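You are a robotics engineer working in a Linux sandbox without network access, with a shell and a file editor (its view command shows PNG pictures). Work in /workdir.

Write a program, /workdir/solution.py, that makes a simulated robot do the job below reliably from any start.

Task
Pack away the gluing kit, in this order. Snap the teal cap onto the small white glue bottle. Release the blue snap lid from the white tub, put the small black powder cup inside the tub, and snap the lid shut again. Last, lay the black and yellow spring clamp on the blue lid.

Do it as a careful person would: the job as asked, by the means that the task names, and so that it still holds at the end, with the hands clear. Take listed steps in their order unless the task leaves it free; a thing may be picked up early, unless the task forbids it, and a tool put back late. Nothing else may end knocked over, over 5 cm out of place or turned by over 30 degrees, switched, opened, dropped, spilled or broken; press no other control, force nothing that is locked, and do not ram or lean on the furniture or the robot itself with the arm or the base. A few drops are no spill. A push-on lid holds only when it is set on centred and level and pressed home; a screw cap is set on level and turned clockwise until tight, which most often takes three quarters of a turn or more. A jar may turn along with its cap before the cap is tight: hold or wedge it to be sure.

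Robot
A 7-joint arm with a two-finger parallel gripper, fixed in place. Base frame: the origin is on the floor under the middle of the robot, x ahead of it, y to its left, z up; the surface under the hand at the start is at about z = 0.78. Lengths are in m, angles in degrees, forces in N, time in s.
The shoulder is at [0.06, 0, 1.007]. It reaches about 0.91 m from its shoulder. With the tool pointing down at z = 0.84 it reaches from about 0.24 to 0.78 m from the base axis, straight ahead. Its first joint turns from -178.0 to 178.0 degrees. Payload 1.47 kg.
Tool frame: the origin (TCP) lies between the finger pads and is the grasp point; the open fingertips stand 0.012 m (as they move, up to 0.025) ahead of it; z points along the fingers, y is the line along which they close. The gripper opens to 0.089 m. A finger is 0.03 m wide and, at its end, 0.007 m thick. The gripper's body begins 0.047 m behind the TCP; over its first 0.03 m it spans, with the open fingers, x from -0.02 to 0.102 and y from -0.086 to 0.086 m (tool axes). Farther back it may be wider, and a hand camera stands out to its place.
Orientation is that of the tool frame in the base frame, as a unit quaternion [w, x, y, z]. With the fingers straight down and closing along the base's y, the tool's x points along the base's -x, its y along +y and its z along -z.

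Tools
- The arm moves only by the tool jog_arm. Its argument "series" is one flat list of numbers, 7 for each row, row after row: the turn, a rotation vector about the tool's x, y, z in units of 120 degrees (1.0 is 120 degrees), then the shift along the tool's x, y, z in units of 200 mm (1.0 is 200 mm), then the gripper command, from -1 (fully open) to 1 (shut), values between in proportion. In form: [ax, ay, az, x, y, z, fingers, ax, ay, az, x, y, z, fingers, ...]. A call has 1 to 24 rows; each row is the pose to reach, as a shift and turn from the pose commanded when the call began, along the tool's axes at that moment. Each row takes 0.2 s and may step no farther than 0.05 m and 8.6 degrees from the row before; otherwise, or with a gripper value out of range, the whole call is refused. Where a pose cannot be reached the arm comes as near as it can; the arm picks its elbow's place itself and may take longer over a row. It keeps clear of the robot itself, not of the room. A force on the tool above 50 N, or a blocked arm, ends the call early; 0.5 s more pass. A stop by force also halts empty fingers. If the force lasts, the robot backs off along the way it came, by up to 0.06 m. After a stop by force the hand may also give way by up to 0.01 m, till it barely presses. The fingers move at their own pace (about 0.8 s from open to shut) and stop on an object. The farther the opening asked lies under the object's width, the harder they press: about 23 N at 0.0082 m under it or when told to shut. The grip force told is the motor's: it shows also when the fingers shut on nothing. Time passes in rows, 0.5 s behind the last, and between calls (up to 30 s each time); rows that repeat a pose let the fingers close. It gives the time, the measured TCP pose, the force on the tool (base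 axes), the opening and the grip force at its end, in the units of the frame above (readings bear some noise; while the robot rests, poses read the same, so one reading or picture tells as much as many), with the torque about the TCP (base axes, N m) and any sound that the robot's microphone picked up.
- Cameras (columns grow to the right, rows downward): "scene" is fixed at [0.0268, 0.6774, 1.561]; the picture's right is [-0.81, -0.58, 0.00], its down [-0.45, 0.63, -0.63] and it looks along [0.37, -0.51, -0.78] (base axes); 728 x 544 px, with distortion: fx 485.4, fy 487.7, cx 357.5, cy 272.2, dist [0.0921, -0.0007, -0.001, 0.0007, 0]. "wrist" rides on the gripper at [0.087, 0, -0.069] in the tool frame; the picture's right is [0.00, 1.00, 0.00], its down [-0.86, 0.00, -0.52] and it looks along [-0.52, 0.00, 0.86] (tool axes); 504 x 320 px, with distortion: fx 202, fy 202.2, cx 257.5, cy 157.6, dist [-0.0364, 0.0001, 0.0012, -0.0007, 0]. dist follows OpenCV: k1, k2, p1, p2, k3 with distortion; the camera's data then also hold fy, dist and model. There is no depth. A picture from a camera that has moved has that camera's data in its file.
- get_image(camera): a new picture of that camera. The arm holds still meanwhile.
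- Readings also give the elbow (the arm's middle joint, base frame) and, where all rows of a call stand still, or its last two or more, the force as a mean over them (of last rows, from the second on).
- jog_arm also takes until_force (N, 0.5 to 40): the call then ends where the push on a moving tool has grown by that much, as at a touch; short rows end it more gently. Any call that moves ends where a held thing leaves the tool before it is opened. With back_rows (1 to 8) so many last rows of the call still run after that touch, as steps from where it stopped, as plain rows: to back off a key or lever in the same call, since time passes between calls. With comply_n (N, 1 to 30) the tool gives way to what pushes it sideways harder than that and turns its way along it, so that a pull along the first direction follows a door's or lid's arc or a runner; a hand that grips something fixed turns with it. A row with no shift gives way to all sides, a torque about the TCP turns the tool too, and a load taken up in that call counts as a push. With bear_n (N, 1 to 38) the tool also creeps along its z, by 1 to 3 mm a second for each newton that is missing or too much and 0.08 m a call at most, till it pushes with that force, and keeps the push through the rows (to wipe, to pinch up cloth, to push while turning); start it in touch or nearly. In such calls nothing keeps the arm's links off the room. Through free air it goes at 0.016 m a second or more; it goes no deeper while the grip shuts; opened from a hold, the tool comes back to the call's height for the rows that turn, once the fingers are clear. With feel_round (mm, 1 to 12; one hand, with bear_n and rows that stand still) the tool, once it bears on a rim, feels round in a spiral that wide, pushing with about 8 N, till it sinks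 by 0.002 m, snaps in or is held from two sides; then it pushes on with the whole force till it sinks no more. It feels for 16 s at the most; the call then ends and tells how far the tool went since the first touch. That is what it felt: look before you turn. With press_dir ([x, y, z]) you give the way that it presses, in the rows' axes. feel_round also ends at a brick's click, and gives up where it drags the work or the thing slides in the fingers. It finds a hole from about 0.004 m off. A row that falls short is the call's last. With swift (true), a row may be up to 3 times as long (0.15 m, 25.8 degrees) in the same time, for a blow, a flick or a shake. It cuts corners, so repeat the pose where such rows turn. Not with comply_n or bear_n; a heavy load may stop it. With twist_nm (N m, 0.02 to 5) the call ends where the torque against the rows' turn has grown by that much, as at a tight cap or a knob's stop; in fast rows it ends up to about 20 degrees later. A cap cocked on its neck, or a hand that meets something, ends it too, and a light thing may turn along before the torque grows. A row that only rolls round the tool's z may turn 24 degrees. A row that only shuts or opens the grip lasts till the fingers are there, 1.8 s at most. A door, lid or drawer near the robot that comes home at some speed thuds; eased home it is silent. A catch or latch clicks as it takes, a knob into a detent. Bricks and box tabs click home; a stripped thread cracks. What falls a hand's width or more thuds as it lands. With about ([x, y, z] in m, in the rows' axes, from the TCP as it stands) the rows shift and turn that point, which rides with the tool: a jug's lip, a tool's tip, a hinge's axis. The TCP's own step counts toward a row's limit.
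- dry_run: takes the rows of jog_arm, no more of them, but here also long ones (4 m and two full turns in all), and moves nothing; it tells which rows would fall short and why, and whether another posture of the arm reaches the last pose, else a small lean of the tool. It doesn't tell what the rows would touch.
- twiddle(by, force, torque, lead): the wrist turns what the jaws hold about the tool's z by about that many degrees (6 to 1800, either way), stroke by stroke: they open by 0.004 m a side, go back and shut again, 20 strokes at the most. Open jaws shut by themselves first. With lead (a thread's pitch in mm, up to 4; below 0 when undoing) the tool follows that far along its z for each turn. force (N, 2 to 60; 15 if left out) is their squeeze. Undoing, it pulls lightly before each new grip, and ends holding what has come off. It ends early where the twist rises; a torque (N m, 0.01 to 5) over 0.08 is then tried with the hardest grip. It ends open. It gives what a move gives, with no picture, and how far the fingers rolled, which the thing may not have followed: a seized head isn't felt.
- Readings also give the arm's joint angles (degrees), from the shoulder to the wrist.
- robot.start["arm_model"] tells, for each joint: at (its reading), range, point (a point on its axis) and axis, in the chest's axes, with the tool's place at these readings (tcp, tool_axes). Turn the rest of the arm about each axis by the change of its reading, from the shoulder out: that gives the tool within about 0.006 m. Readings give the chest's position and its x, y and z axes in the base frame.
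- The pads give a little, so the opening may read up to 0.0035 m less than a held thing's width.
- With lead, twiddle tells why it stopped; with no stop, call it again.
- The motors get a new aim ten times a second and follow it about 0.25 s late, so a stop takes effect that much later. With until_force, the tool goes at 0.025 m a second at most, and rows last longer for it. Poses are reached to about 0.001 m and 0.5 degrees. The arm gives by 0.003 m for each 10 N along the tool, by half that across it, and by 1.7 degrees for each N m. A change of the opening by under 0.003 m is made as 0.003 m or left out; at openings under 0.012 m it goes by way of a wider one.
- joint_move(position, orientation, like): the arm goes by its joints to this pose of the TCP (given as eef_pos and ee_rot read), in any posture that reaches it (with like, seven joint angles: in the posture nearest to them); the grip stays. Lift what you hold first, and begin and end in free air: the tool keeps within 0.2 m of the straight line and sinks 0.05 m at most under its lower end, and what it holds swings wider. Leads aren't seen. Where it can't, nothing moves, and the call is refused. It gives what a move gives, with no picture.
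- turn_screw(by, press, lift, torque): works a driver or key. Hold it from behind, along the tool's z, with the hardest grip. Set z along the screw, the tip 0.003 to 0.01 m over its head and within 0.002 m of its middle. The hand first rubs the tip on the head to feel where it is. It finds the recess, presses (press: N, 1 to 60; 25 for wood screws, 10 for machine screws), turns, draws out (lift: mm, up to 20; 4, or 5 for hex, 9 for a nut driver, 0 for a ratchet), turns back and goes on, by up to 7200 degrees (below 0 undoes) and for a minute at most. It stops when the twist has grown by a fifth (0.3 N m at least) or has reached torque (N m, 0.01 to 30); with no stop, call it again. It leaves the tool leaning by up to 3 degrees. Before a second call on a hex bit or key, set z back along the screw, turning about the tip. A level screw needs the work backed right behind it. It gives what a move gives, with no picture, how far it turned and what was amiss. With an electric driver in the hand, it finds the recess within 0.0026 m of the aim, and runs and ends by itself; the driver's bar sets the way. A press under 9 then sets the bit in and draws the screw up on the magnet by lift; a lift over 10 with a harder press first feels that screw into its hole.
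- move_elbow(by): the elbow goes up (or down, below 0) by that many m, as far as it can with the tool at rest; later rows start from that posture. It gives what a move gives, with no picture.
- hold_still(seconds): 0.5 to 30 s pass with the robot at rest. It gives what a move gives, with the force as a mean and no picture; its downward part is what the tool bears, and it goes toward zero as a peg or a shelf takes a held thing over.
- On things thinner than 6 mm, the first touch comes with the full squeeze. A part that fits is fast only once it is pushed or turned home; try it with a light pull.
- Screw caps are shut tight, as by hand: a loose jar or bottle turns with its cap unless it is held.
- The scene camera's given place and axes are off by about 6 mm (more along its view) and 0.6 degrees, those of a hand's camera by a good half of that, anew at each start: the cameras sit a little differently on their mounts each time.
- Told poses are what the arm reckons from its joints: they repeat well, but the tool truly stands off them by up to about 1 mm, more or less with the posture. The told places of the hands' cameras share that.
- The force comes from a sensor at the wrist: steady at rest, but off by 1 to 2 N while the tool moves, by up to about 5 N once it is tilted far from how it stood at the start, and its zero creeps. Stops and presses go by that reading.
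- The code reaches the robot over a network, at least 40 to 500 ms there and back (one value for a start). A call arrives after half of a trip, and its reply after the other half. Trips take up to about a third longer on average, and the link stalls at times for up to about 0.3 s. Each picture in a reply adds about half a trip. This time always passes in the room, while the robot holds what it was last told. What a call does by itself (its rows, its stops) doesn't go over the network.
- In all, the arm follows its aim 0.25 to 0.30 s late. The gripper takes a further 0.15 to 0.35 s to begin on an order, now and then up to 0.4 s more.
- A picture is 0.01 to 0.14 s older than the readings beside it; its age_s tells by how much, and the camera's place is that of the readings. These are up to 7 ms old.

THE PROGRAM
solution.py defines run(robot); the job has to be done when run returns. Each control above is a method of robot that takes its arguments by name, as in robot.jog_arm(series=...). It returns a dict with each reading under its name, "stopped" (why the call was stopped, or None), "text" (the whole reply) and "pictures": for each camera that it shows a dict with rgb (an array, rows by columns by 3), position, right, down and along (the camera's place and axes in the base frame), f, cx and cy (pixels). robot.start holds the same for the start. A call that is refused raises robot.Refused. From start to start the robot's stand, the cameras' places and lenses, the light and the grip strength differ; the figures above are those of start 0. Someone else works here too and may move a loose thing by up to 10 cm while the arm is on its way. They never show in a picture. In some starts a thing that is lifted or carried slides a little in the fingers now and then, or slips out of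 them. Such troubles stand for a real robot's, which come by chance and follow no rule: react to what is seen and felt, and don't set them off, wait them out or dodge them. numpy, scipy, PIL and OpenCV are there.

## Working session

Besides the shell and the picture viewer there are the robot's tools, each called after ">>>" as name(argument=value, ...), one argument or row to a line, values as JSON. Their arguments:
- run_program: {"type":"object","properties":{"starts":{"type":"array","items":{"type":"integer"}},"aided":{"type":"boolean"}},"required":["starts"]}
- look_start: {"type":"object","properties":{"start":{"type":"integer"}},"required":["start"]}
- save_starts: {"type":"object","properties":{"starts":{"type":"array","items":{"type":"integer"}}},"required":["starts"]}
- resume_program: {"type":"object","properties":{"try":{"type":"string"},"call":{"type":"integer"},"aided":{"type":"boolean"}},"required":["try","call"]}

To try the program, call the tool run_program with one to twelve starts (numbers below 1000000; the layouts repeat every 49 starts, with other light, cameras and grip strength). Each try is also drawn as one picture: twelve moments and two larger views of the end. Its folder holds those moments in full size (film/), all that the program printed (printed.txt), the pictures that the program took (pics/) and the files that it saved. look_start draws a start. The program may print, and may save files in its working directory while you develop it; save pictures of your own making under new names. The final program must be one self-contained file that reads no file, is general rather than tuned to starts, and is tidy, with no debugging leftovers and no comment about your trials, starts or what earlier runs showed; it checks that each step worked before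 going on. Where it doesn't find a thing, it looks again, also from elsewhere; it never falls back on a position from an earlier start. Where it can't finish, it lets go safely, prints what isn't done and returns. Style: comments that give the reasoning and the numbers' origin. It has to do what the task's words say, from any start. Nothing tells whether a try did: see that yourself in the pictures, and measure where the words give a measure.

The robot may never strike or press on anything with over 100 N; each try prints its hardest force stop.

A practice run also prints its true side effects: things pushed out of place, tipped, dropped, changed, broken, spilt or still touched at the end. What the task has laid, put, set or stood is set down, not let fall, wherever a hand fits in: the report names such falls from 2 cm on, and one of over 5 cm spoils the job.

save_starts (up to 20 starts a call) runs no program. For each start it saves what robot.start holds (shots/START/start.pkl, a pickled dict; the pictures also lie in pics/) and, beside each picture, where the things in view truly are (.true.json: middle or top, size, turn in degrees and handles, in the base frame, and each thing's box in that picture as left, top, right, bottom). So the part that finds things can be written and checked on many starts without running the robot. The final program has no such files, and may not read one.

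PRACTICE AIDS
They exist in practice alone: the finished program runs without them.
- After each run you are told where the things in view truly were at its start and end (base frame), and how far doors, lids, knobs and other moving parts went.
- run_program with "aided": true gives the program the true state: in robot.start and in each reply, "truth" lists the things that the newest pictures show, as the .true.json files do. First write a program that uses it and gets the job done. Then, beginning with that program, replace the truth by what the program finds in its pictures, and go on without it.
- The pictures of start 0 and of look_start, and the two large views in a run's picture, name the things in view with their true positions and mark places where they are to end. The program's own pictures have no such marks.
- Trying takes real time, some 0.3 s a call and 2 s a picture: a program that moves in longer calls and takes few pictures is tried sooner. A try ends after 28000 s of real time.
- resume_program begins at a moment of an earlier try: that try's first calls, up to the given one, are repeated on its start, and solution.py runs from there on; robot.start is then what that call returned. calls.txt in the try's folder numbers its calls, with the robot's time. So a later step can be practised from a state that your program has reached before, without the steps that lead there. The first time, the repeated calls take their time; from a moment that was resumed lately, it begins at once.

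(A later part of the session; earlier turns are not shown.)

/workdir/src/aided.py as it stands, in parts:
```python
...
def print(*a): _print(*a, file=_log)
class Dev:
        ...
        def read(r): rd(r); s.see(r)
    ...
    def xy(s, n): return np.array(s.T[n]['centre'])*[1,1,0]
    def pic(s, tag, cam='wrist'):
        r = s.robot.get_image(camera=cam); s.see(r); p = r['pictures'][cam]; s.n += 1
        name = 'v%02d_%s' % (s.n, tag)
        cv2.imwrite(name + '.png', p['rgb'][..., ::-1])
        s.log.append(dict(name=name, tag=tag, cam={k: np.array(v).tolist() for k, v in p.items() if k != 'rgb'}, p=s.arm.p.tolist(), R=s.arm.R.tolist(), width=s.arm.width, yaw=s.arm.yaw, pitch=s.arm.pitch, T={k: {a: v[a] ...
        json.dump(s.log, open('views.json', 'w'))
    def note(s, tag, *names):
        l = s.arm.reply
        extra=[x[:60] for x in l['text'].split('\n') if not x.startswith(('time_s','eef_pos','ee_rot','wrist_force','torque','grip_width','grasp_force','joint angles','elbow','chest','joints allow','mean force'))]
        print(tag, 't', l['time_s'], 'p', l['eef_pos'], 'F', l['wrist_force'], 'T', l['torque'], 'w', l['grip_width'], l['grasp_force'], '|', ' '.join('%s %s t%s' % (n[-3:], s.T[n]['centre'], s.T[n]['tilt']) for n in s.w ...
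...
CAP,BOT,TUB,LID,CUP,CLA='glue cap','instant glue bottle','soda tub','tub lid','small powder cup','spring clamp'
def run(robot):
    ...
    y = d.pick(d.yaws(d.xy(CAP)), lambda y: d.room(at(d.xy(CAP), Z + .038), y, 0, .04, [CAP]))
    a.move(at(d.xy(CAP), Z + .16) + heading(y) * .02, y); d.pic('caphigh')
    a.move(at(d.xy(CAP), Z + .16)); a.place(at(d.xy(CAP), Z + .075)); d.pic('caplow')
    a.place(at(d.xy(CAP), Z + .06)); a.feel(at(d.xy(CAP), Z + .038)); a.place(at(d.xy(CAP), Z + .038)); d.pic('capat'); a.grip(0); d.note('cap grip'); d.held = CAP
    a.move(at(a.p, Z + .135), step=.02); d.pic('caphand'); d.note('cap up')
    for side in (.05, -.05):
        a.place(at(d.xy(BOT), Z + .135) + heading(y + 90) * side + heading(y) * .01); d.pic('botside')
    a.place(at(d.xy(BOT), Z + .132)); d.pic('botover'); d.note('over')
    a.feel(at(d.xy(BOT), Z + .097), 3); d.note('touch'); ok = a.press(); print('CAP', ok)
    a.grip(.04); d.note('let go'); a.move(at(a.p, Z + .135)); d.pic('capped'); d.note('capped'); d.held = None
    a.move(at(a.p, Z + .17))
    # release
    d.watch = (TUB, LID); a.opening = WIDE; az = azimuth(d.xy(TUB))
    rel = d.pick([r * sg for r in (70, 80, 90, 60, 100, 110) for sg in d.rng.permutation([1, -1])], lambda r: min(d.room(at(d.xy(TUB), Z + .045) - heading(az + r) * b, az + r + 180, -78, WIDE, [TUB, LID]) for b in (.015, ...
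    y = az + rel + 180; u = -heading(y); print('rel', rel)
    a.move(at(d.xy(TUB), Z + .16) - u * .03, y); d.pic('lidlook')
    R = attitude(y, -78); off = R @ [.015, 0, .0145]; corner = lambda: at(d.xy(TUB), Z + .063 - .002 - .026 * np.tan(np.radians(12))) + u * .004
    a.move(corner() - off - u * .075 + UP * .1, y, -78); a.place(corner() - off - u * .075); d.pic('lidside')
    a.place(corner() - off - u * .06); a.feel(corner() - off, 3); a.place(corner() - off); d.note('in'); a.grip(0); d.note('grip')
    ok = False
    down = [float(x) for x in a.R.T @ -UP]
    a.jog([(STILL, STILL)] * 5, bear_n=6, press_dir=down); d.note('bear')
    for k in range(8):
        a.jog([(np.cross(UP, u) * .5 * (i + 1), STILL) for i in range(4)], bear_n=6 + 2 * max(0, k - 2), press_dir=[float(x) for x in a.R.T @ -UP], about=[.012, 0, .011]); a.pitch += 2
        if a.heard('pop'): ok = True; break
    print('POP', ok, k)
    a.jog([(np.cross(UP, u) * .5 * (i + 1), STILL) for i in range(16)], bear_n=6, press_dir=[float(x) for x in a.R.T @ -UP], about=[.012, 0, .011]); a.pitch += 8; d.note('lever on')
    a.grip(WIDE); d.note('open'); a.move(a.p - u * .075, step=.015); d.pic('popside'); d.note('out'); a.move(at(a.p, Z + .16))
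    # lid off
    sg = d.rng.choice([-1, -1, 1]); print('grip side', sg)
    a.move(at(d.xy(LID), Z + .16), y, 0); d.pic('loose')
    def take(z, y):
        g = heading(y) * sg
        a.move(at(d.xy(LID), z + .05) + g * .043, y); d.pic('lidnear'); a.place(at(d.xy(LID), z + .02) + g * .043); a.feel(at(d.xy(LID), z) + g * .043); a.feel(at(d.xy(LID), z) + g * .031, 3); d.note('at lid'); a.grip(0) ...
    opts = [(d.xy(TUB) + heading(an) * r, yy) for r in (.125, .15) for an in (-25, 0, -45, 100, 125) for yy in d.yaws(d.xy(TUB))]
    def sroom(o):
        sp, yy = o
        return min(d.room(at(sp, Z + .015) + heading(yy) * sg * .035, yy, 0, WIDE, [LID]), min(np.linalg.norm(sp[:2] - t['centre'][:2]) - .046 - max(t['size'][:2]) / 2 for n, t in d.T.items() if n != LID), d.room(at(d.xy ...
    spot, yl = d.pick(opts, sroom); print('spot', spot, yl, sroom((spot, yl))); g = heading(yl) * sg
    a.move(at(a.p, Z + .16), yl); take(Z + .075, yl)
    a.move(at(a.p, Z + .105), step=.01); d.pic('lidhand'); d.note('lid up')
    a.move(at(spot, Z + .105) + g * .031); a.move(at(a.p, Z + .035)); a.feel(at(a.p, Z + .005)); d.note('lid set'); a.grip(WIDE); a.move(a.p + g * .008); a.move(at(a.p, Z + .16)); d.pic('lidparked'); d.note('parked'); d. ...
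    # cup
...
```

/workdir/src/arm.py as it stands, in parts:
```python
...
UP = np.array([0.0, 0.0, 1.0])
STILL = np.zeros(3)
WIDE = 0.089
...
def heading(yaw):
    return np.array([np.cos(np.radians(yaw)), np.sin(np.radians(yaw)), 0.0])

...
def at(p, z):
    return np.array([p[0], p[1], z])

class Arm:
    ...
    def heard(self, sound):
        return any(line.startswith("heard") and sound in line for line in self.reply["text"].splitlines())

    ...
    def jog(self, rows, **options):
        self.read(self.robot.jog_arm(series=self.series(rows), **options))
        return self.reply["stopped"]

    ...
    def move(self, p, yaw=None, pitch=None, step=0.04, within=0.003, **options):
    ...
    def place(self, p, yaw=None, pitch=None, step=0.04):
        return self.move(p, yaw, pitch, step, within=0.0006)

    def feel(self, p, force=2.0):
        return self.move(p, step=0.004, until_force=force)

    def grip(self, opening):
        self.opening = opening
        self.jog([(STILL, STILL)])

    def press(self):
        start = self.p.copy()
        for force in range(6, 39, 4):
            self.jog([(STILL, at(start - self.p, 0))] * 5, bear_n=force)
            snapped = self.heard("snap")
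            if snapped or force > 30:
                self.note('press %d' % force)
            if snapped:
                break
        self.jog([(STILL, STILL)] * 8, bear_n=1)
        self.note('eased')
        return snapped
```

View /tmp/m3.png

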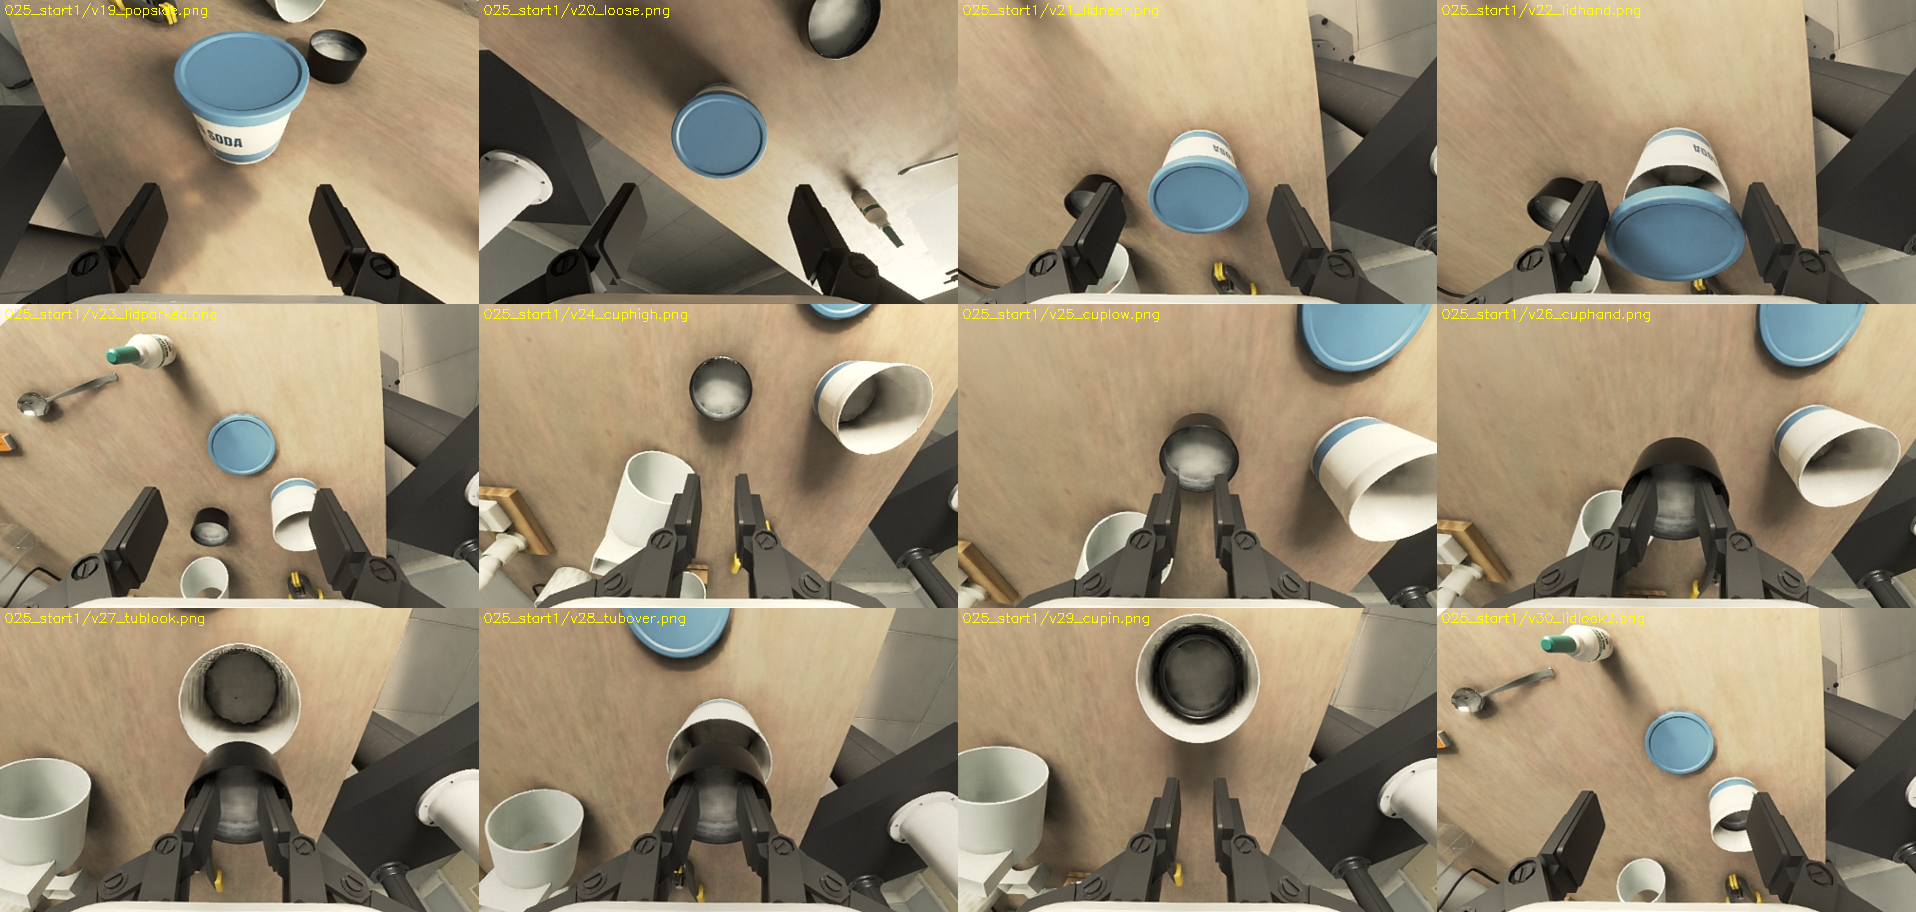

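View /tmp/m4.png

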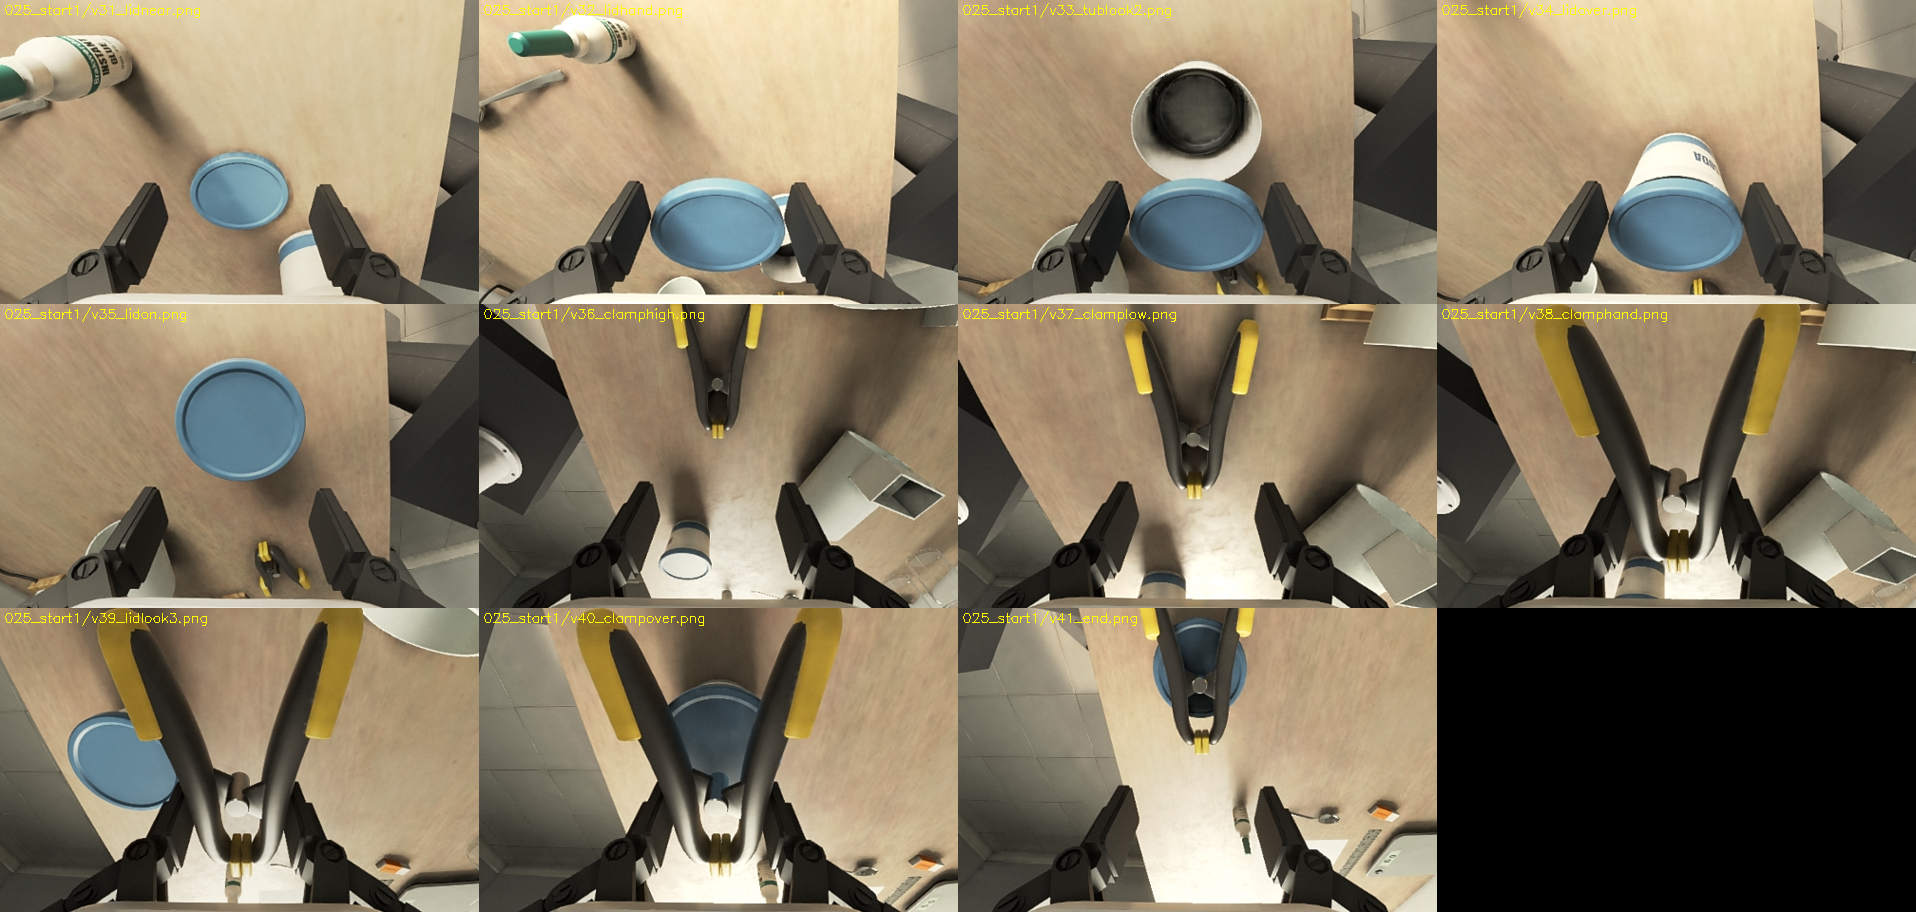

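```bash
cd /workdir && python - <<'E'
s=open('src/arm.py').read()
i=s.index('    def press(self):')
s=s[:i]+'''    def press(self):
        start, drift = self.p.copy(), np.zeros(3)
        for force in range(6, 39, 4):
            back = at(start - self.p, 0)
            drift += back
            self.jog([(STILL, back)] * 5, bear_n=force)
            snapped = self.heard("snap")
            if snapped or force > 30:
                self.note('press %d' % force)
            if snapped:
                break
        self.jog([(STILL, (UP * 0.0003 * force - drift) * k / 4) for k in range(1, 5)])
        self.note('eased %s' % drift)
        return snapped
'''
open('src/arm.py','w').write(s)
s=open('src/aided.py').read()
s=s.replace("""d.note('touch'); ok = a.press(); print('CAP', ok)
    a.grip(.04); d.note('let go'); a.move(at(a.p, Z + .135)); d.pic('capped'); d.note('capped'); d.held = None
""","""d.note('touch')
    a.grip(.04); d.note('let go'); a.move(at(a.p, Z + .135)); d.pic('capped'); d.note('seated'); d.held = None
    a.grip(0); a.place(at(d.xy(CAP), Z + .135)); a.feel(at(a.p, Z + .11)); d.note('top'); ok = a.press(); print('CAP', ok)
    a.move(at(a.p, Z + .135)); a.feel(at(a.p, Z + .11)); d.note('retouch')
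""")
old=s[s.index("    def take(z, y):"):s.index("    opts = [(d.xy(TUB)")]
new='''    def take(z, y):
        g = heading(y) * sg
        for k in range(6):
            a.move(at(d.xy(LID), z + .05) + g * .043, y); d.pic('lidnear'); a.place(at(d.xy(LID), z + .02) + g * .043); a.feel(at(d.xy(LID), z) + g * .043); a.feel(at(d.xy(LID), z) + g * .029, 3); d.note('at lid'); a.grip(.083); a.jog([(STILL, STILL)] * 3); d.note('lid grip')
            if a.reply['grasp_force'] > 8: break
            a.grip(WIDE); a.move(a.p + g * .012)
        print('TRIES', k + 1); d.held = LID
'''
s=s.replace(old,new)
s=s.replace("sg = d.rng.choice([-1, -1, 1]); print('grip side', sg)","sg = -1")
open('src/aided.py','w').write(s)
E
cat src/arm.py src/aided.py > solution.py; python -c "import ast;ast.parse(open('solution.py').read())"
```

```text
(no output)
```

>>> run_program(
  starts=[6,2,7,8],
  aided=true,
)

```text
start 6: the program ran to its end; ended at 269 s after 193 calls; force stops 0; side effects: none; picture: runs/028_start6/film.png
truly, at the start (base frame, m): instant glue bottle middle [0.679, 0.029, 0.823], turned -45.0 degrees; soda tub middle [0.438, 0.156, 0.815], turned -45.0 degrees; small powder cup middle [0.544, 0.262, 0.796], turned -45.0 degrees; spring clamp middle [0.285, 0.425, 0.792], turned -45.0 degrees; tub lid middle [0.438, 0.156, 0.848], turned -45.0 degrees; pipe lamp body middle [0.494, 0.437, 0.836], turned -69.0 degrees; marked pipe middle [0.276, 0.601, 0.848], turned -45.0 degrees; pipe cradle middle [0.276, 0.601, 0.798], turned -45.0 degrees; bracket box middle [0.399, 0.654, 0.8], turned -37.0 degrees
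truly, at the end (base frame, m): instant glue bottle middle [0.679, 0.029, 0.823], turned -45.0 degrees; soda tub middle [0.45, 0.166, 0.815], turned -40.0 degrees; spring clamp middle [0.255, 0.484, 0.792], turned 6.0 degrees; tub lid middle [0.45, 0.166, 0.848], turned -38.0 degrees; glue cap middle [0.679, 0.029, 0.86], turned -46.0 degrees; pipe lamp body middle [0.494, 0.437, 0.836], turned -69.0 degrees; teaspoon middle [0.774, 0.117, 0.787], turned 37.0 degrees
truly, parts that move: test lamp switch turns from -12 (shut) to 12 (open) degrees: -12 at the start, -12 to -12 on the way, -12 at the end

start 2: the program ran to its end; ended at 243 s after 195 calls; force stops 0; side effects: none; picture: runs/028_start2/film.png
truly, at the start (base frame, m): instant glue bottle middle [0.643, 0.064, 0.823], turned -45.0 degrees; soda tub middle [0.403, 0.191, 0.815], turned -45.0 degrees; small powder cup middle [0.509, 0.297, 0.796], turned -45.0 degrees; spring clamp middle [0.25, 0.46, 0.792], turned -45.0 degrees; tub lid middle [0.403, 0.191, 0.848], turned -45.0 degrees; marked pipe middle [0.24, 0.636, 0.848], turned -45.0 degrees; pipe cradle middle [0.24, 0.636, 0.798], turned -45.0 degrees; pipe lamp body middle [0.458, 0.473, 0.836], turned -69.0 degrees
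truly, at the end (base frame, m): instant glue bottle middle [0.644, 0.065, 0.823], turned -45.0 degrees; soda tub middle [0.408, 0.194, 0.815], turned -45.0 degrees; spring clamp middle [0.421, 0.212, 0.865], turned -43.0 degrees; tub lid middle [0.408, 0.194, 0.848], turned -36.0 degrees; pipe lamp body middle [0.458, 0.473, 0.836], turned -69.0 degrees; glue cap middle [0.644, 0.065, 0.86], turned -45.0 degrees; marked pipe middle [0.24, 0.636, 0.848], turned -45.0 degrees; teaspoon middle [0.739, 0.152, 0.787], turned 37.0 degrees
truly, parts that move: test lamp switch turns from -12 (shut) to 12 (open) degrees: -12 at the start, -12 to -12 on the way, -12 at the end

start 7: the program ran to its end; ended at 278 s after 192 calls; force stops 0; side effects: none; picture: runs/028_start7/film.png
truly, at the start (base frame, m): instant glue bottle middle [0.643, 0.064, 0.823], turned -45.0 degrees; soda tub middle [0.403, 0.191, 0.815], turned -45.0 degrees; small powder cup middle [0.509, 0.297, 0.796], turned -45.0 degrees; spring clamp middle [0.25, 0.46, 0.792], turned -45.0 degrees; tub lid middle [0.403, 0.191, 0.848], turned -45.0 degrees; pipe lamp body middle [0.458, 0.473, 0.836], turned -69.0 degrees; marked pipe middle [0.24, 0.636, 0.848], turned -45.0 degrees; pipe cradle middle [0.24, 0.636, 0.798], turned -45.0 degrees
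truly, at the end (base frame, m): instant glue bottle middle [0.643, 0.064, 0.823], turned -45.0 degrees; soda tub middle [0.405, 0.191, 0.815], turned -45.0 degrees; spring clamp middle [0.416, 0.209, 0.865], turned -43.0 degrees; tub lid middle [0.405, 0.191, 0.848], turned -39.0 degrees; pipe lamp body middle [0.458, 0.473, 0.836], turned -69.0 degrees; glue cap middle [0.643, 0.064, 0.86], turned -22.0 degrees; marked pipe middle [0.24, 0.636, 0.848], turned -45.0 degrees; teaspoon middle [0.739, 0.152, 0.787], turned 37.0 degrees
truly, parts that move: kitchen scale tare button slides from 0 (shut) to 2 (open) mm: -0 at the start, -0 to -0 on the way, -0 at the end

start 8: the program ran to its end; ended at 333 s after 195 calls; force stops 0; side effects: none; picture: runs/028_start8/film.png
truly, at the start (base frame, m): instant glue bottle middle [0.643, 0.134, 0.823], turned -45.0 degrees; soda tub middle [0.403, 0.262, 0.815], turned -45.0 degrees; small powder cup middle [0.509, 0.368, 0.796], turned -45.0 degrees; spring clamp middle [0.25, 0.531, 0.792], turned -45.0 degrees; tub lid middle [0.403, 0.262, 0.848], turned -45.0 degrees; glue cap middle [0.573, 0.064, 0.794], turned -45.0 degrees; pipe lamp body middle [0.459, 0.543, 0.836], turned -69.0 degrees
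truly, at the end (base frame, m): instant glue bottle middle [0.644, 0.133, 0.823], turned -45.0 degrees; soda tub middle [0.406, 0.265, 0.815], turned -44.0 degrees; spring clamp middle [0.42, 0.282, 0.865], turned -43.0 degrees; tub lid middle [0.406, 0.265, 0.848], turned -43.0 degrees; pipe lamp body middle [0.459, 0.543, 0.836], turned -69.0 degrees; marked pipe middle [0.24, 0.707, 0.848], turned -45.0 degrees; teaspoon middle [0.739, 0.223, 0.787], turned 37.0 degrees
truly, parts that move: kitchen scale tare button slides from 0 (shut) to 2 (open) mm: -0 at the start, -0 to -0 on the way, -0 at the end
```

```bash
cd /workdir && for s in 6 2 7 8; do echo == $s; grep -E "MOVED|TRIES|CAP |LID |POP|left the" runs/028_start$s/log.txt | cut -c1-200; done; grep -E "^(touch|let go|seated|top|press|eased|retouch|lid grip|lid up|lid set|lid down|clamp|laid)" runs/028_start6/log.txt | sed 's/ T \[[^]]*\]//' | cut -c1-220
```

```text
== 6
CAP True
POP True 4
TRIES 1
TRIES 1
LID True
MOVED spring clamp [0.285, 0.425, 0.792] [0.255, 0.484, 0.792] -45.0 6.0 t 249.0 hand [0.2868 0.3979 0.8803]
== 2
CAP True
POP True 5
TRIES 1
TRIES 1
LID True
== 7
CAP True
POP True 3
TRIES 1
SOUND 157.8 ['stopped in row 5: the held thing left the tool; the commanded pose is now the measured one']
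lid set t 157.8 p [0.5457, 0.1507, 0.799] F [0.0, -0.3, 0.2] T [0.07, 0.01, 0.0] w 0.0795 0.1 | tub [0.403, 0.191, 0.815] t0 lid [0.509, 0.138, 0.785] t0 ['stopped in row 5: the held thing left the to
TRIES 1
LID True
== 8
CAP True
POP True 4
TRIES 1
TRIES 1
LID True
touch t 68.6 p [0.6788, 0.0288, 0.8852] F [0.2, -0.4, 1.0] w 0.0132 27.9 | cap [0.679, 0.029, 0.861] t0 tle [0.679, 0.029, 0.823] t0 ['stopped in row 9: the force on the tool changed by as much a']
let go t 70.1 p [0.6788, 0.0289, 0.8852] F [0.3, -0.2, 0.2] w 0.0403 0.1 | cap [0.679, 0.029, 0.861] t0 tle [0.679, 0.029, 0.823] t0 
seated t 71.0 p [0.6779, 0.0292, 0.9145] F [0.2, 0.0, -0.4] w 0.0403 0.0 | cap [0.679, 0.029, 0.861] t0 tle [0.679, 0.029, 0.823] t0 
top t 76.4 p [0.6796, 0.0293, 0.8996] F [1.1, -0.1, 0.5] w 0.0 21.9 | cap [0.679, 0.029, 0.861] t0 tle [0.679, 0.029, 0.823] t0 ['stopped in row 6: the force on the tool changed by as much a']
press 26 t 86.7 p [0.6801, 0.0292, 0.8977] F [-1.2, -0.1, 25.2] w 0.0 21.8 | cap [0.68, 0.029, 0.86] t2 tle [0.679, 0.029, 0.823] t0 ['heard: snap']
eased [-0.0039  0.0006  0.    ] t 88.2 p [0.6819, 0.0291, 0.8982] F [-1.7, 0.4, 15.3] w 0.0 22.4 | cap [0.681, 0.029, 0.86] t3 tle [0.68, 0.028, 0.823] t1 
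retouch t 92.0 p [0.6823, 0.0301, 0.8982] F [0.1, 0.0, 0.7] w 0.0 20.6 | cap [0.68, 0.029, 0.86] t0 tle [0.679, 0.029, 0.823] t0 ['stopped in row 7: the force on the tool changed by as much a']
lid grip t 146.5 p [0.4673, 0.1634, 0.8546] F [1.1, 0.3, 0.5] w 0.0861 17.7 | tub [0.439, 0.157, 0.815] t0 lid [0.439, 0.157, 0.849] t0 
lid up t 148.0 p [0.4673, 0.1642, 0.8857] F [0.9, 0.0, 0.0] w 0.0861 18.5 | tub [0.438, 0.157, 0.815] t0 lid [0.438, 0.157, 0.88] t0 
lid set t 154.1 p [0.5822, 0.1112, 0.7942] F [0.9, 0.3, 0.7] w 0.0861 17.9 | tub [0.438, 0.157, 0.815] t0 lid [0.553, 0.105, 0.789] t0 ['stopped in row 8: the force on the tool changed by as much a']
lid grip t 206.4 p [0.5791, 0.1103, 0.7969] F [0.5, -0.2, 1.2] w 0.0868 18.0 | lid [0.551, 0.104, 0.785] t0 tub [0.438, 0.157, 0.815] t0 
lid up t 208.1 p [0.5786, 0.1096, 0.8893] F [0.7, 0.0, 0.0] w 0.0868 17.8 | lid [0.551, 0.104, 0.878] t0 tub [0.438, 0.157, 0.815] t0 
lid down t 213.7 p [0.466, 0.163, 0.8616] F [0.5, -0.3, 1.1] w 0.0865 16.7 | lid [0.438, 0.157, 0.85] t0 tub [0.438, 0.157, 0.815] t0 ['stopped in row 5: the force on the tool changed by as much a']
touch t 225.6 p [0.4378, 0.1551, 0.8785] F [0.7, 0.1, 0.7] w 0.0 22.1 | lid [0.438, 0.157, 0.849] t0 tub [0.439, 0.157, 0.815] t0 ['stopped in row 5: the force on the tool changed by as much a']
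press 26 t 236.0 p [0.4384, 0.1552, 0.8769] F [-4.3, -1.2, 26.5] w 0.0 21.7 | lid [0.439, 0.157, 0.848] t0 tub [0.439, 0.157, 0.815] t0 ['heard: snap']
eased [-0.0032 -0.0017  0.    ] t 237.5 p [0.4391, 0.1558, 0.877] F [-2.3, -1.5, 13.4] w 0.0 22.0 | lid [0.44, 0.157, 0.848] t0 tub [0.44, 0.157, 0.815] t0 
retouch t 241.2 p [0.44, 0.1558, 0.8777] F [0.6, 0.1, 0.9] w 0.0 21.5 | lid [0.44, 0.157, 0.848] t0 tub [0.44, 0.157, 0.815] t0 ['stopped in row 6: the force on the tool changed by as much a']
clamp yaw -45.0
clamp grip t 254.9 p [0.2865, 0.3971, 0.8064] F [0.6, -0.3, 0.4] w 0.0 22.3 | amp [0.255, 0.484, 0.792] t2 lid [0.44, 0.157, 0.848] t0 
clamp up t 256.6 p [0.2873, 0.3977, 0.9043] F [0.8, -0.1, 0.0] w 0.0 23.1 | amp [0.255, 0.484, 0.792] t2 lid [0.44, 0.157, 0.848] t0 
laid t 264.2 p [0.4547, 0.1433, 0.8775] F [1.0, -0.4, 0.6] w 0.0 21.6 | amp [0.255, 0.484, 0.792] t2 lid [0.441, 0.158, 0.848] t0 ['stopped in row 7: the force on the tool changed by as much a']
```

```bash
cd /workdir && python - <<'E'
s=open('src/arm.py').read()
s=s.replace("self.jog([(STILL, (UP * 0.0003 * force - drift) * k / 4) for k in range(1, 5)])","self.jog([(STILL, -drift * min(1, k / 5)) for k in range(1, 10)], bear_n=1)")
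open('src/arm.py','w').write(s)
E
cat src/arm.py src/aided.py > solution.py; sed -n '/^lid grip/,/^parked/p' runs/028_start7/log.txt | head -8 | sed 's/ T \[[^]]*\]//' | cut -c1-200; grep -n "" runs/028_start7/calls.txt | sed -n 100,112p | cut -c1-200
```

```text
lid grip t 151.4 p [0.4301, 0.2008, 0.8553] F [-0.1, -0.2, 1.0] w 0.0868 17.6 | tub [0.403, 0.192, 0.815] t0 lid [0.403, 0.191, 0.85] t0 
TRIES 1
lid up t 152.8 p [0.43, 0.2012, 0.8846] F [0.0, -0.1, 0.0] w 0.0868 17.6 | tub [0.403, 0.191, 0.815] t0 lid [0.403, 0.192, 0.879] t1 
SOUND 157.8 ['stopped in row 5: the held thing left the tool; the commanded pose is now the measured one']
lid set t 157.8 p [0.5457, 0.1507, 0.799] F [0.0, -0.3, 0.2] w 0.0795 0.1 | tub [0.403, 0.191, 0.815] t0 lid [0.509, 0.138, 0.785] t0 ['stopped in row 5: the held thing left the tool; the commande']
parked t 161.5 p [0.5521, 0.1528, 0.9399] F [0.1, 0.1, 0.3] w 0.0885 0.1 | tub [0.403, 0.191, 0.815] t0 lid [0.509, 0.138, 0.785] t0 
lid grip t 211.8 p [0.5368, 0.1483, 0.7962] F [0.0, 0.2, 0.7] w 0.0865 18.1 | lid [0.509, 0.138, 0.785] t0 tub [0.403, 0.191, 0.815] t0 
TRIES 1
100:100 149.9 s jog_arm
101:101 151.4 s jog_arm
102:102 152.8 s jog_arm
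103:103 153.1 s get_image
104:104 155.1 s jog_arm
105:105 156.3 s jog_arm
106:106 157.8 s jog_arm
107:107 158.8 s jog_arm
108:108 159.8 s jog_arm
109:109 161.5 s jog_arm
110:110 161.8 s get_image
111:111 163.7 s jog_arm
112:112 164.0 s get_image
```

>>> run_program(
  starts=[9,10,11,13,15,16,17,18],
  aided=true,
)

```text
start 9: the program ran to its end; ended at 258 s after 202 calls; force stops 0; side effects: spilled 4 ml or g; something was spilt; picture: runs/029_start9/film.png
truly, at the start (base frame, m): instant glue bottle middle [0.679, 0.099, 0.823], turned -45.0 degrees; soda tub middle [0.438, 0.226, 0.815], turned -45.0 degrees; small powder cup middle [0.544, 0.333, 0.796], turned -45.0 degrees; spring clamp middle [0.285, 0.495, 0.792], turned -45.0 degrees; tub lid middle [0.438, 0.226, 0.848], turned -45.0 degrees; pipe lamp body middle [0.494, 0.508, 0.836], turned -69.0 degrees
truly, at the end (base frame, m): instant glue bottle middle [0.68, 0.099, 0.823], turned -45.0 degrees; soda tub middle [0.435, 0.235, 0.815], turned -45.0 degrees; spring clamp middle [0.45, 0.251, 0.865], turned -44.0 degrees; tub lid middle [0.435, 0.235, 0.848], turned -46.0 degrees; pipe lamp body middle [0.494, 0.508, 0.836], turned -69.0 degrees; glue cap middle [0.68, 0.099, 0.86], turned -27.0 degrees; marked pipe middle [0.276, 0.672, 0.848], turned -45.0 degrees
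truly, parts that move: kitchen scale tare button slides from 0 (shut) to 2 (open) mm: -0 at the start, -0 to -0 on the way, -0 at the end; test lamp switch turns from -12 (shut) to 12 (open) degrees: -12 at the start, -12 to -12 on the way, -12 at the end

start 10: the program ran to its end; ended at 248 s after 192 calls; force stops 0; side effects: none; picture: runs/029_start10/film.png
truly, at the start (base frame, m): instant glue bottle middle [0.714, 0.135, 0.823], turned -45.0 degrees; soda tub middle [0.474, 0.262, 0.815], turned -45.0 degrees; small powder cup middle [0.58, 0.368, 0.796], turned -45.0 degrees; spring clamp middle [0.32, 0.531, 0.792], turned -45.0 degrees; tub lid middle [0.474, 0.262, 0.848], turned -45.0 degrees; glue cap middle [0.643, 0.064, 0.794], turned -45.0 degrees
truly, at the end (base frame, m): instant glue bottle middle [0.713, 0.135, 0.823], turned -45.0 degrees; soda tub middle [0.475, 0.265, 0.815], turned -44.0 degrees; spring clamp middle [0.485, 0.285, 0.865], turned -44.0 degrees; tub lid middle [0.475, 0.265, 0.848], turned -44.0 degrees; pipe lamp body middle [0.529, 0.543, 0.836], turned -69.0 degrees; glue cap middle [0.713, 0.135, 0.86], turned -58.0 degrees; marked pipe middle [0.311, 0.707, 0.848], turned -45.0 degrees; teaspoon middle [0.81, 0.223, 0.787], turned 37.0 degrees
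truly, parts that move: kitchen scale tare button slides from 0 (shut) to 2 (open) mm: -0 at the start, -0 to -0 on the way, -0 at the end

start 11: the program ran to its end; ended at 303 s after 193 calls; force stops 0; side effects: none; picture: runs/029_start11/film.png
truly, at the start (base frame, m): instant glue bottle middle [0.679, 0.029, 0.823], turned -45.0 degrees; soda tub middle [0.438, 0.156, 0.815], turned -45.0 degrees; small powder cup middle [0.544, 0.262, 0.796], turned -45.0 degrees; spring clamp middle [0.285, 0.425, 0.792], turned -45.0 degrees; tub lid middle [0.438, 0.156, 0.848], turned -45.0 degrees; pipe lamp body middle [0.494, 0.437, 0.836], turned -69.0 degrees; marked pipe middle [0.276, 0.601, 0.848], turned -45.0 degrees; pipe cradle middle [0.276, 0.601, 0.798], turned -45.0 degrees; bracket box middle [0.399, 0.654, 0.8], turned -37.0 degrees
truly, at the end (base frame, m): instant glue bottle middle [0.68, 0.029, 0.823], turned -45.0 degrees; soda tub middle [0.438, 0.156, 0.815], turned -45.0 degrees; small powder cup middle [0.439, 0.156, 0.806], turned -45.0 degrees; spring clamp middle [0.297, 0.43, 0.792], turned -40.0 degrees; tub lid middle [0.556, 0.105, 0.785], turned -40.0 degrees; glue cap middle [0.68, 0.029, 0.86], turned -32.0 degrees; teaspoon middle [0.774, 0.117, 0.787], turned 37.0 degrees; eraser middle [0.884, 0.234, 0.786], turned 25.0 degrees; pipe lamp body middle [0.494, 0.437, 0.836], turned -69.0 degrees; paper sheet middle [0.958, -0.031, 0.78], its own corners [[0.778, -0.004, 0.78], [0.992, -0.21, 0.78], [1.138, -0.059, 0.78], [0.924, 0.147, 0.78]], 100% lying open
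truly, parts that move: kitchen scale tare button slides from 0 (shut) to 2 (open) mm: -0 at the start, -0 to -0 on the way, -0 at the end; test lamp switch turns from -12 (shut) to 12 (open) degrees: -12 at the start, -12 to -12 on the way, -12 at the end

start 13: the program ran to its end; ended at 307 s after 200 calls; force stops 0; side effects: none; picture: runs/029_start13/film.png
truly, at the start (base frame, m): instant glue bottle middle [0.643, 0.135, 0.823], turned -45.0 degrees; soda tub middle [0.403, 0.262, 0.815], turned -45.0 degrees; small powder cup middle [0.509, 0.368, 0.796], turned -45.0 degrees; spring clamp middle [0.25, 0.531, 0.792], turned -45.0 degrees; tub lid middle [0.403, 0.262, 0.848], turned -45.0 degrees; glue cap middle [0.573, 0.064, 0.794], turned -45.0 degrees
truly, at the end (base frame, m): instant glue bottle middle [0.643, 0.135, 0.823], turned -44.0 degrees; soda tub middle [0.404, 0.262, 0.815], turned -45.0 degrees; small powder cup middle [0.405, 0.261, 0.806], turned -46.0 degrees; spring clamp middle [0.532, 0.227, 0.802], turned -47.0 degrees; tub lid middle [0.518, 0.211, 0.785], turned -43.0 degrees; glue cap middle [0.574, 0.064, 0.794], turned -82.0 degrees; pipe lamp body middle [0.458, 0.543, 0.836], turned -69.0 degrees

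start 15: the program ran to its end; ended at 322 s after 193 calls; force stops 0; side effects: none; picture: runs/029_start15/film.png
truly, at the start (base frame, m): instant glue bottle middle [0.714, 0.135, 0.823], turned -45.0 degrees; soda tub middle [0.474, 0.262, 0.815], turned -45.0 degrees; small powder cup middle [0.58, 0.368, 0.796], turned -45.0 degrees; spring clamp middle [0.32, 0.531, 0.792], turned -45.0 degrees; tub lid middle [0.474, 0.262, 0.848], turned -45.0 degrees; glue cap middle [0.643, 0.064, 0.794], turned -45.0 degrees
truly, at the end (base frame, m): instant glue bottle middle [0.715, 0.135, 0.823], turned -45.0 degrees; soda tub middle [0.475, 0.263, 0.815], turned -45.0 degrees; small powder cup middle [0.476, 0.262, 0.806], turned -45.0 degrees; spring clamp middle [0.583, 0.205, 0.802], turned -42.0 degrees; tub lid middle [0.569, 0.192, 0.785], turned -76.0 degrees; glue cap middle [0.715, 0.135, 0.86], turned -42.0 degrees; pipe lamp body middle [0.529, 0.543, 0.836], turned -69.0 degrees; teaspoon middle [0.81, 0.223, 0.787], turned 37.0 degrees

start 16: the program ran to its end; ended at 282 s after 223 calls; force stops 0; side effects: none; picture: runs/029_start16/film.png
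truly, at the start (base frame, m): instant glue bottle middle [0.679, 0.029, 0.823], turned -45.0 degrees; soda tub middle [0.438, 0.156, 0.815], turned -45.0 degrees; small powder cup middle [0.544, 0.262, 0.796], turned -45.0 degrees; spring clamp middle [0.285, 0.425, 0.792], turned -45.0 degrees; tub lid middle [0.438, 0.156, 0.848], turned -45.0 degrees; glue cap middle [0.608, -0.042, 0.794], turned -45.0 degrees
truly, at the end (base frame, m): instant glue bottle middle [0.679, 0.029, 0.823], turned -45.0 degrees; soda tub middle [0.425, 0.147, 0.815], turned -46.0 degrees; spring clamp middle [0.438, 0.163, 0.865], turned -43.0 degrees; tub lid middle [0.425, 0.147, 0.848], turned -47.0 degrees; pipe lamp body middle [0.494, 0.437, 0.836], turned -69.0 degrees; glue cap middle [0.679, 0.029, 0.86], turned -44.0 degrees; marked pipe middle [0.276, 0.601, 0.848], turned -45.0 degrees

start 17: the program ran to its end; ended at 272 s after 211 calls; force stops 0; side effects: none; picture: runs/029_start17/film.png
truly, at the start (base frame, m): instant glue bottle middle [0.643, 0.064, 0.823], turned -45.0 degrees; soda tub middle [0.403, 0.191, 0.815], turned -45.0 degrees; small powder cup middle [0.509, 0.297, 0.796], turned -45.0 degrees; spring clamp middle [0.25, 0.46, 0.792], turned -45.0 degrees; tub lid middle [0.403, 0.191, 0.848], turned -45.0 degrees; marked pipe middle [0.24, 0.636, 0.848], turned -45.0 degrees; pipe lamp body middle [0.458, 0.473, 0.836], turned -69.0 degrees; pipe cradle middle [0.24, 0.636, 0.798], turned -45.0 degrees; bracket box middle [0.364, 0.69, 0.8], turned -37.0 degrees
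truly, at the end (base frame, m): instant glue bottle middle [0.644, 0.064, 0.823], turned -45.0 degrees; soda tub middle [0.403, 0.194, 0.815], turned -45.0 degrees; spring clamp middle [0.416, 0.212, 0.865], turned -43.0 degrees; tub lid middle [0.403, 0.194, 0.848], turned -50.0 degrees; pipe lamp body middle [0.458, 0.473, 0.836], turned -69.0 degrees; glue cap middle [0.644, 0.064, 0.86], turned -47.0 degrees; marked pipe middle [0.24, 0.636, 0.848], turned -45.0 degrees; teaspoon middle [0.739, 0.152, 0.787], turned 37.0 degrees

start 18: the program ran to its end; ended at 238 s after 190 calls; force stops 0; side effects: none; picture: runs/029_start18/film.png
truly, at the start (base frame, m): instant glue bottle middle [0.643, 0.135, 0.823], turned -45.0 degrees; soda tub middle [0.403, 0.262, 0.815], turned -45.0 degrees; small powder cup middle [0.509, 0.368, 0.796], turned -45.0 degrees; spring clamp middle [0.25, 0.531, 0.792], turned -45.0 degrees; tub lid middle [0.403, 0.262, 0.848], turned -45.0 degrees; glue cap middle [0.573, 0.064, 0.794], turned -45.0 degrees
truly, at the end (base frame, m): instant glue bottle middle [0.643, 0.136, 0.823], turned -45.0 degrees; soda tub middle [0.405, 0.265, 0.815], turned -45.0 degrees; spring clamp middle [0.417, 0.283, 0.865], turned -42.0 degrees; tub lid middle [0.405, 0.265, 0.848], turned -46.0 degrees; pipe lamp body middle [0.458, 0.543, 0.836], turned -69.0 degrees; glue cap middle [0.643, 0.136, 0.86], turned -50.0 degrees; marked pipe middle [0.24, 0.707, 0.848], turned -45.0 degrees; teaspoon middle [0.739, 0.223, 0.787], turned 37.0 degrees
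truly, parts that move: kitchen scale tare button slides from 0 (shut) to 2 (open) mm: -0 at the start, -0 to -0 on the way, -0 at the end
```

```bash
cd /workdir && for s in 9 10 11 13 15 16 17 18; do echo == $s $(grep -E "TRIES|CAP |LID |POP" runs/029_start$s/log.txt | tr '\n' ' '); grep -E "MOVED|^SOUND" runs/029_start$s/log.txt | grep -v -E "pop|snap" | cut -c1-170; done
```

```text
== 9 CAP True POP True 4 TRIES 1 TRIES 1 LID True
== 10 CAP True POP True 3 TRIES 1 TRIES 1 LID True
== 11 CAP True POP True 4 TRIES 1 TRIES 1 LID False
SOUND 222.9 ['stopped in row 5: the held thing left the tool; the commanded pose is now the measured one']
SOUND 287.7 ['stopped in row 5: the held thing left the tool; the commanded pose is now the measured one']
== 13 CAP False POP True 3 TRIES 1 TRIES 1 LID False
SOUND 58.0 ['stopped in row 5: the held thing left the tool; the commanded pose is now the measured one']
SOUND 228.0 ['stopped in row 5: the held thing left the tool; the commanded pose is now the measured one']
== 15 CAP True POP True 4 TRIES 1 TRIES 1 LID False
SOUND 241.6 ['stopped in row 5: the held thing left the tool; the commanded pose is now the measured one']
== 16 CAP True POP True 2 TRIES 5 TRIES 1 LID True
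SOUND 135.6 ['stopped in row 1: the held thing left the tool; the commanded pose is now the measured one']
SOUND 147.1 ['stopped in row 3: the held thing left the tool; the commanded pose is now the measured one']
== 17 CAP True POP True 4 TRIES 2 TRIES 2 LID True
SOUND 200.5 ['stopped in row 1: the held thing left the tool; the commanded pose is now the measured one']
== 18 CAP True POP True 2 TRIES 1 TRIES 1 LID True
```

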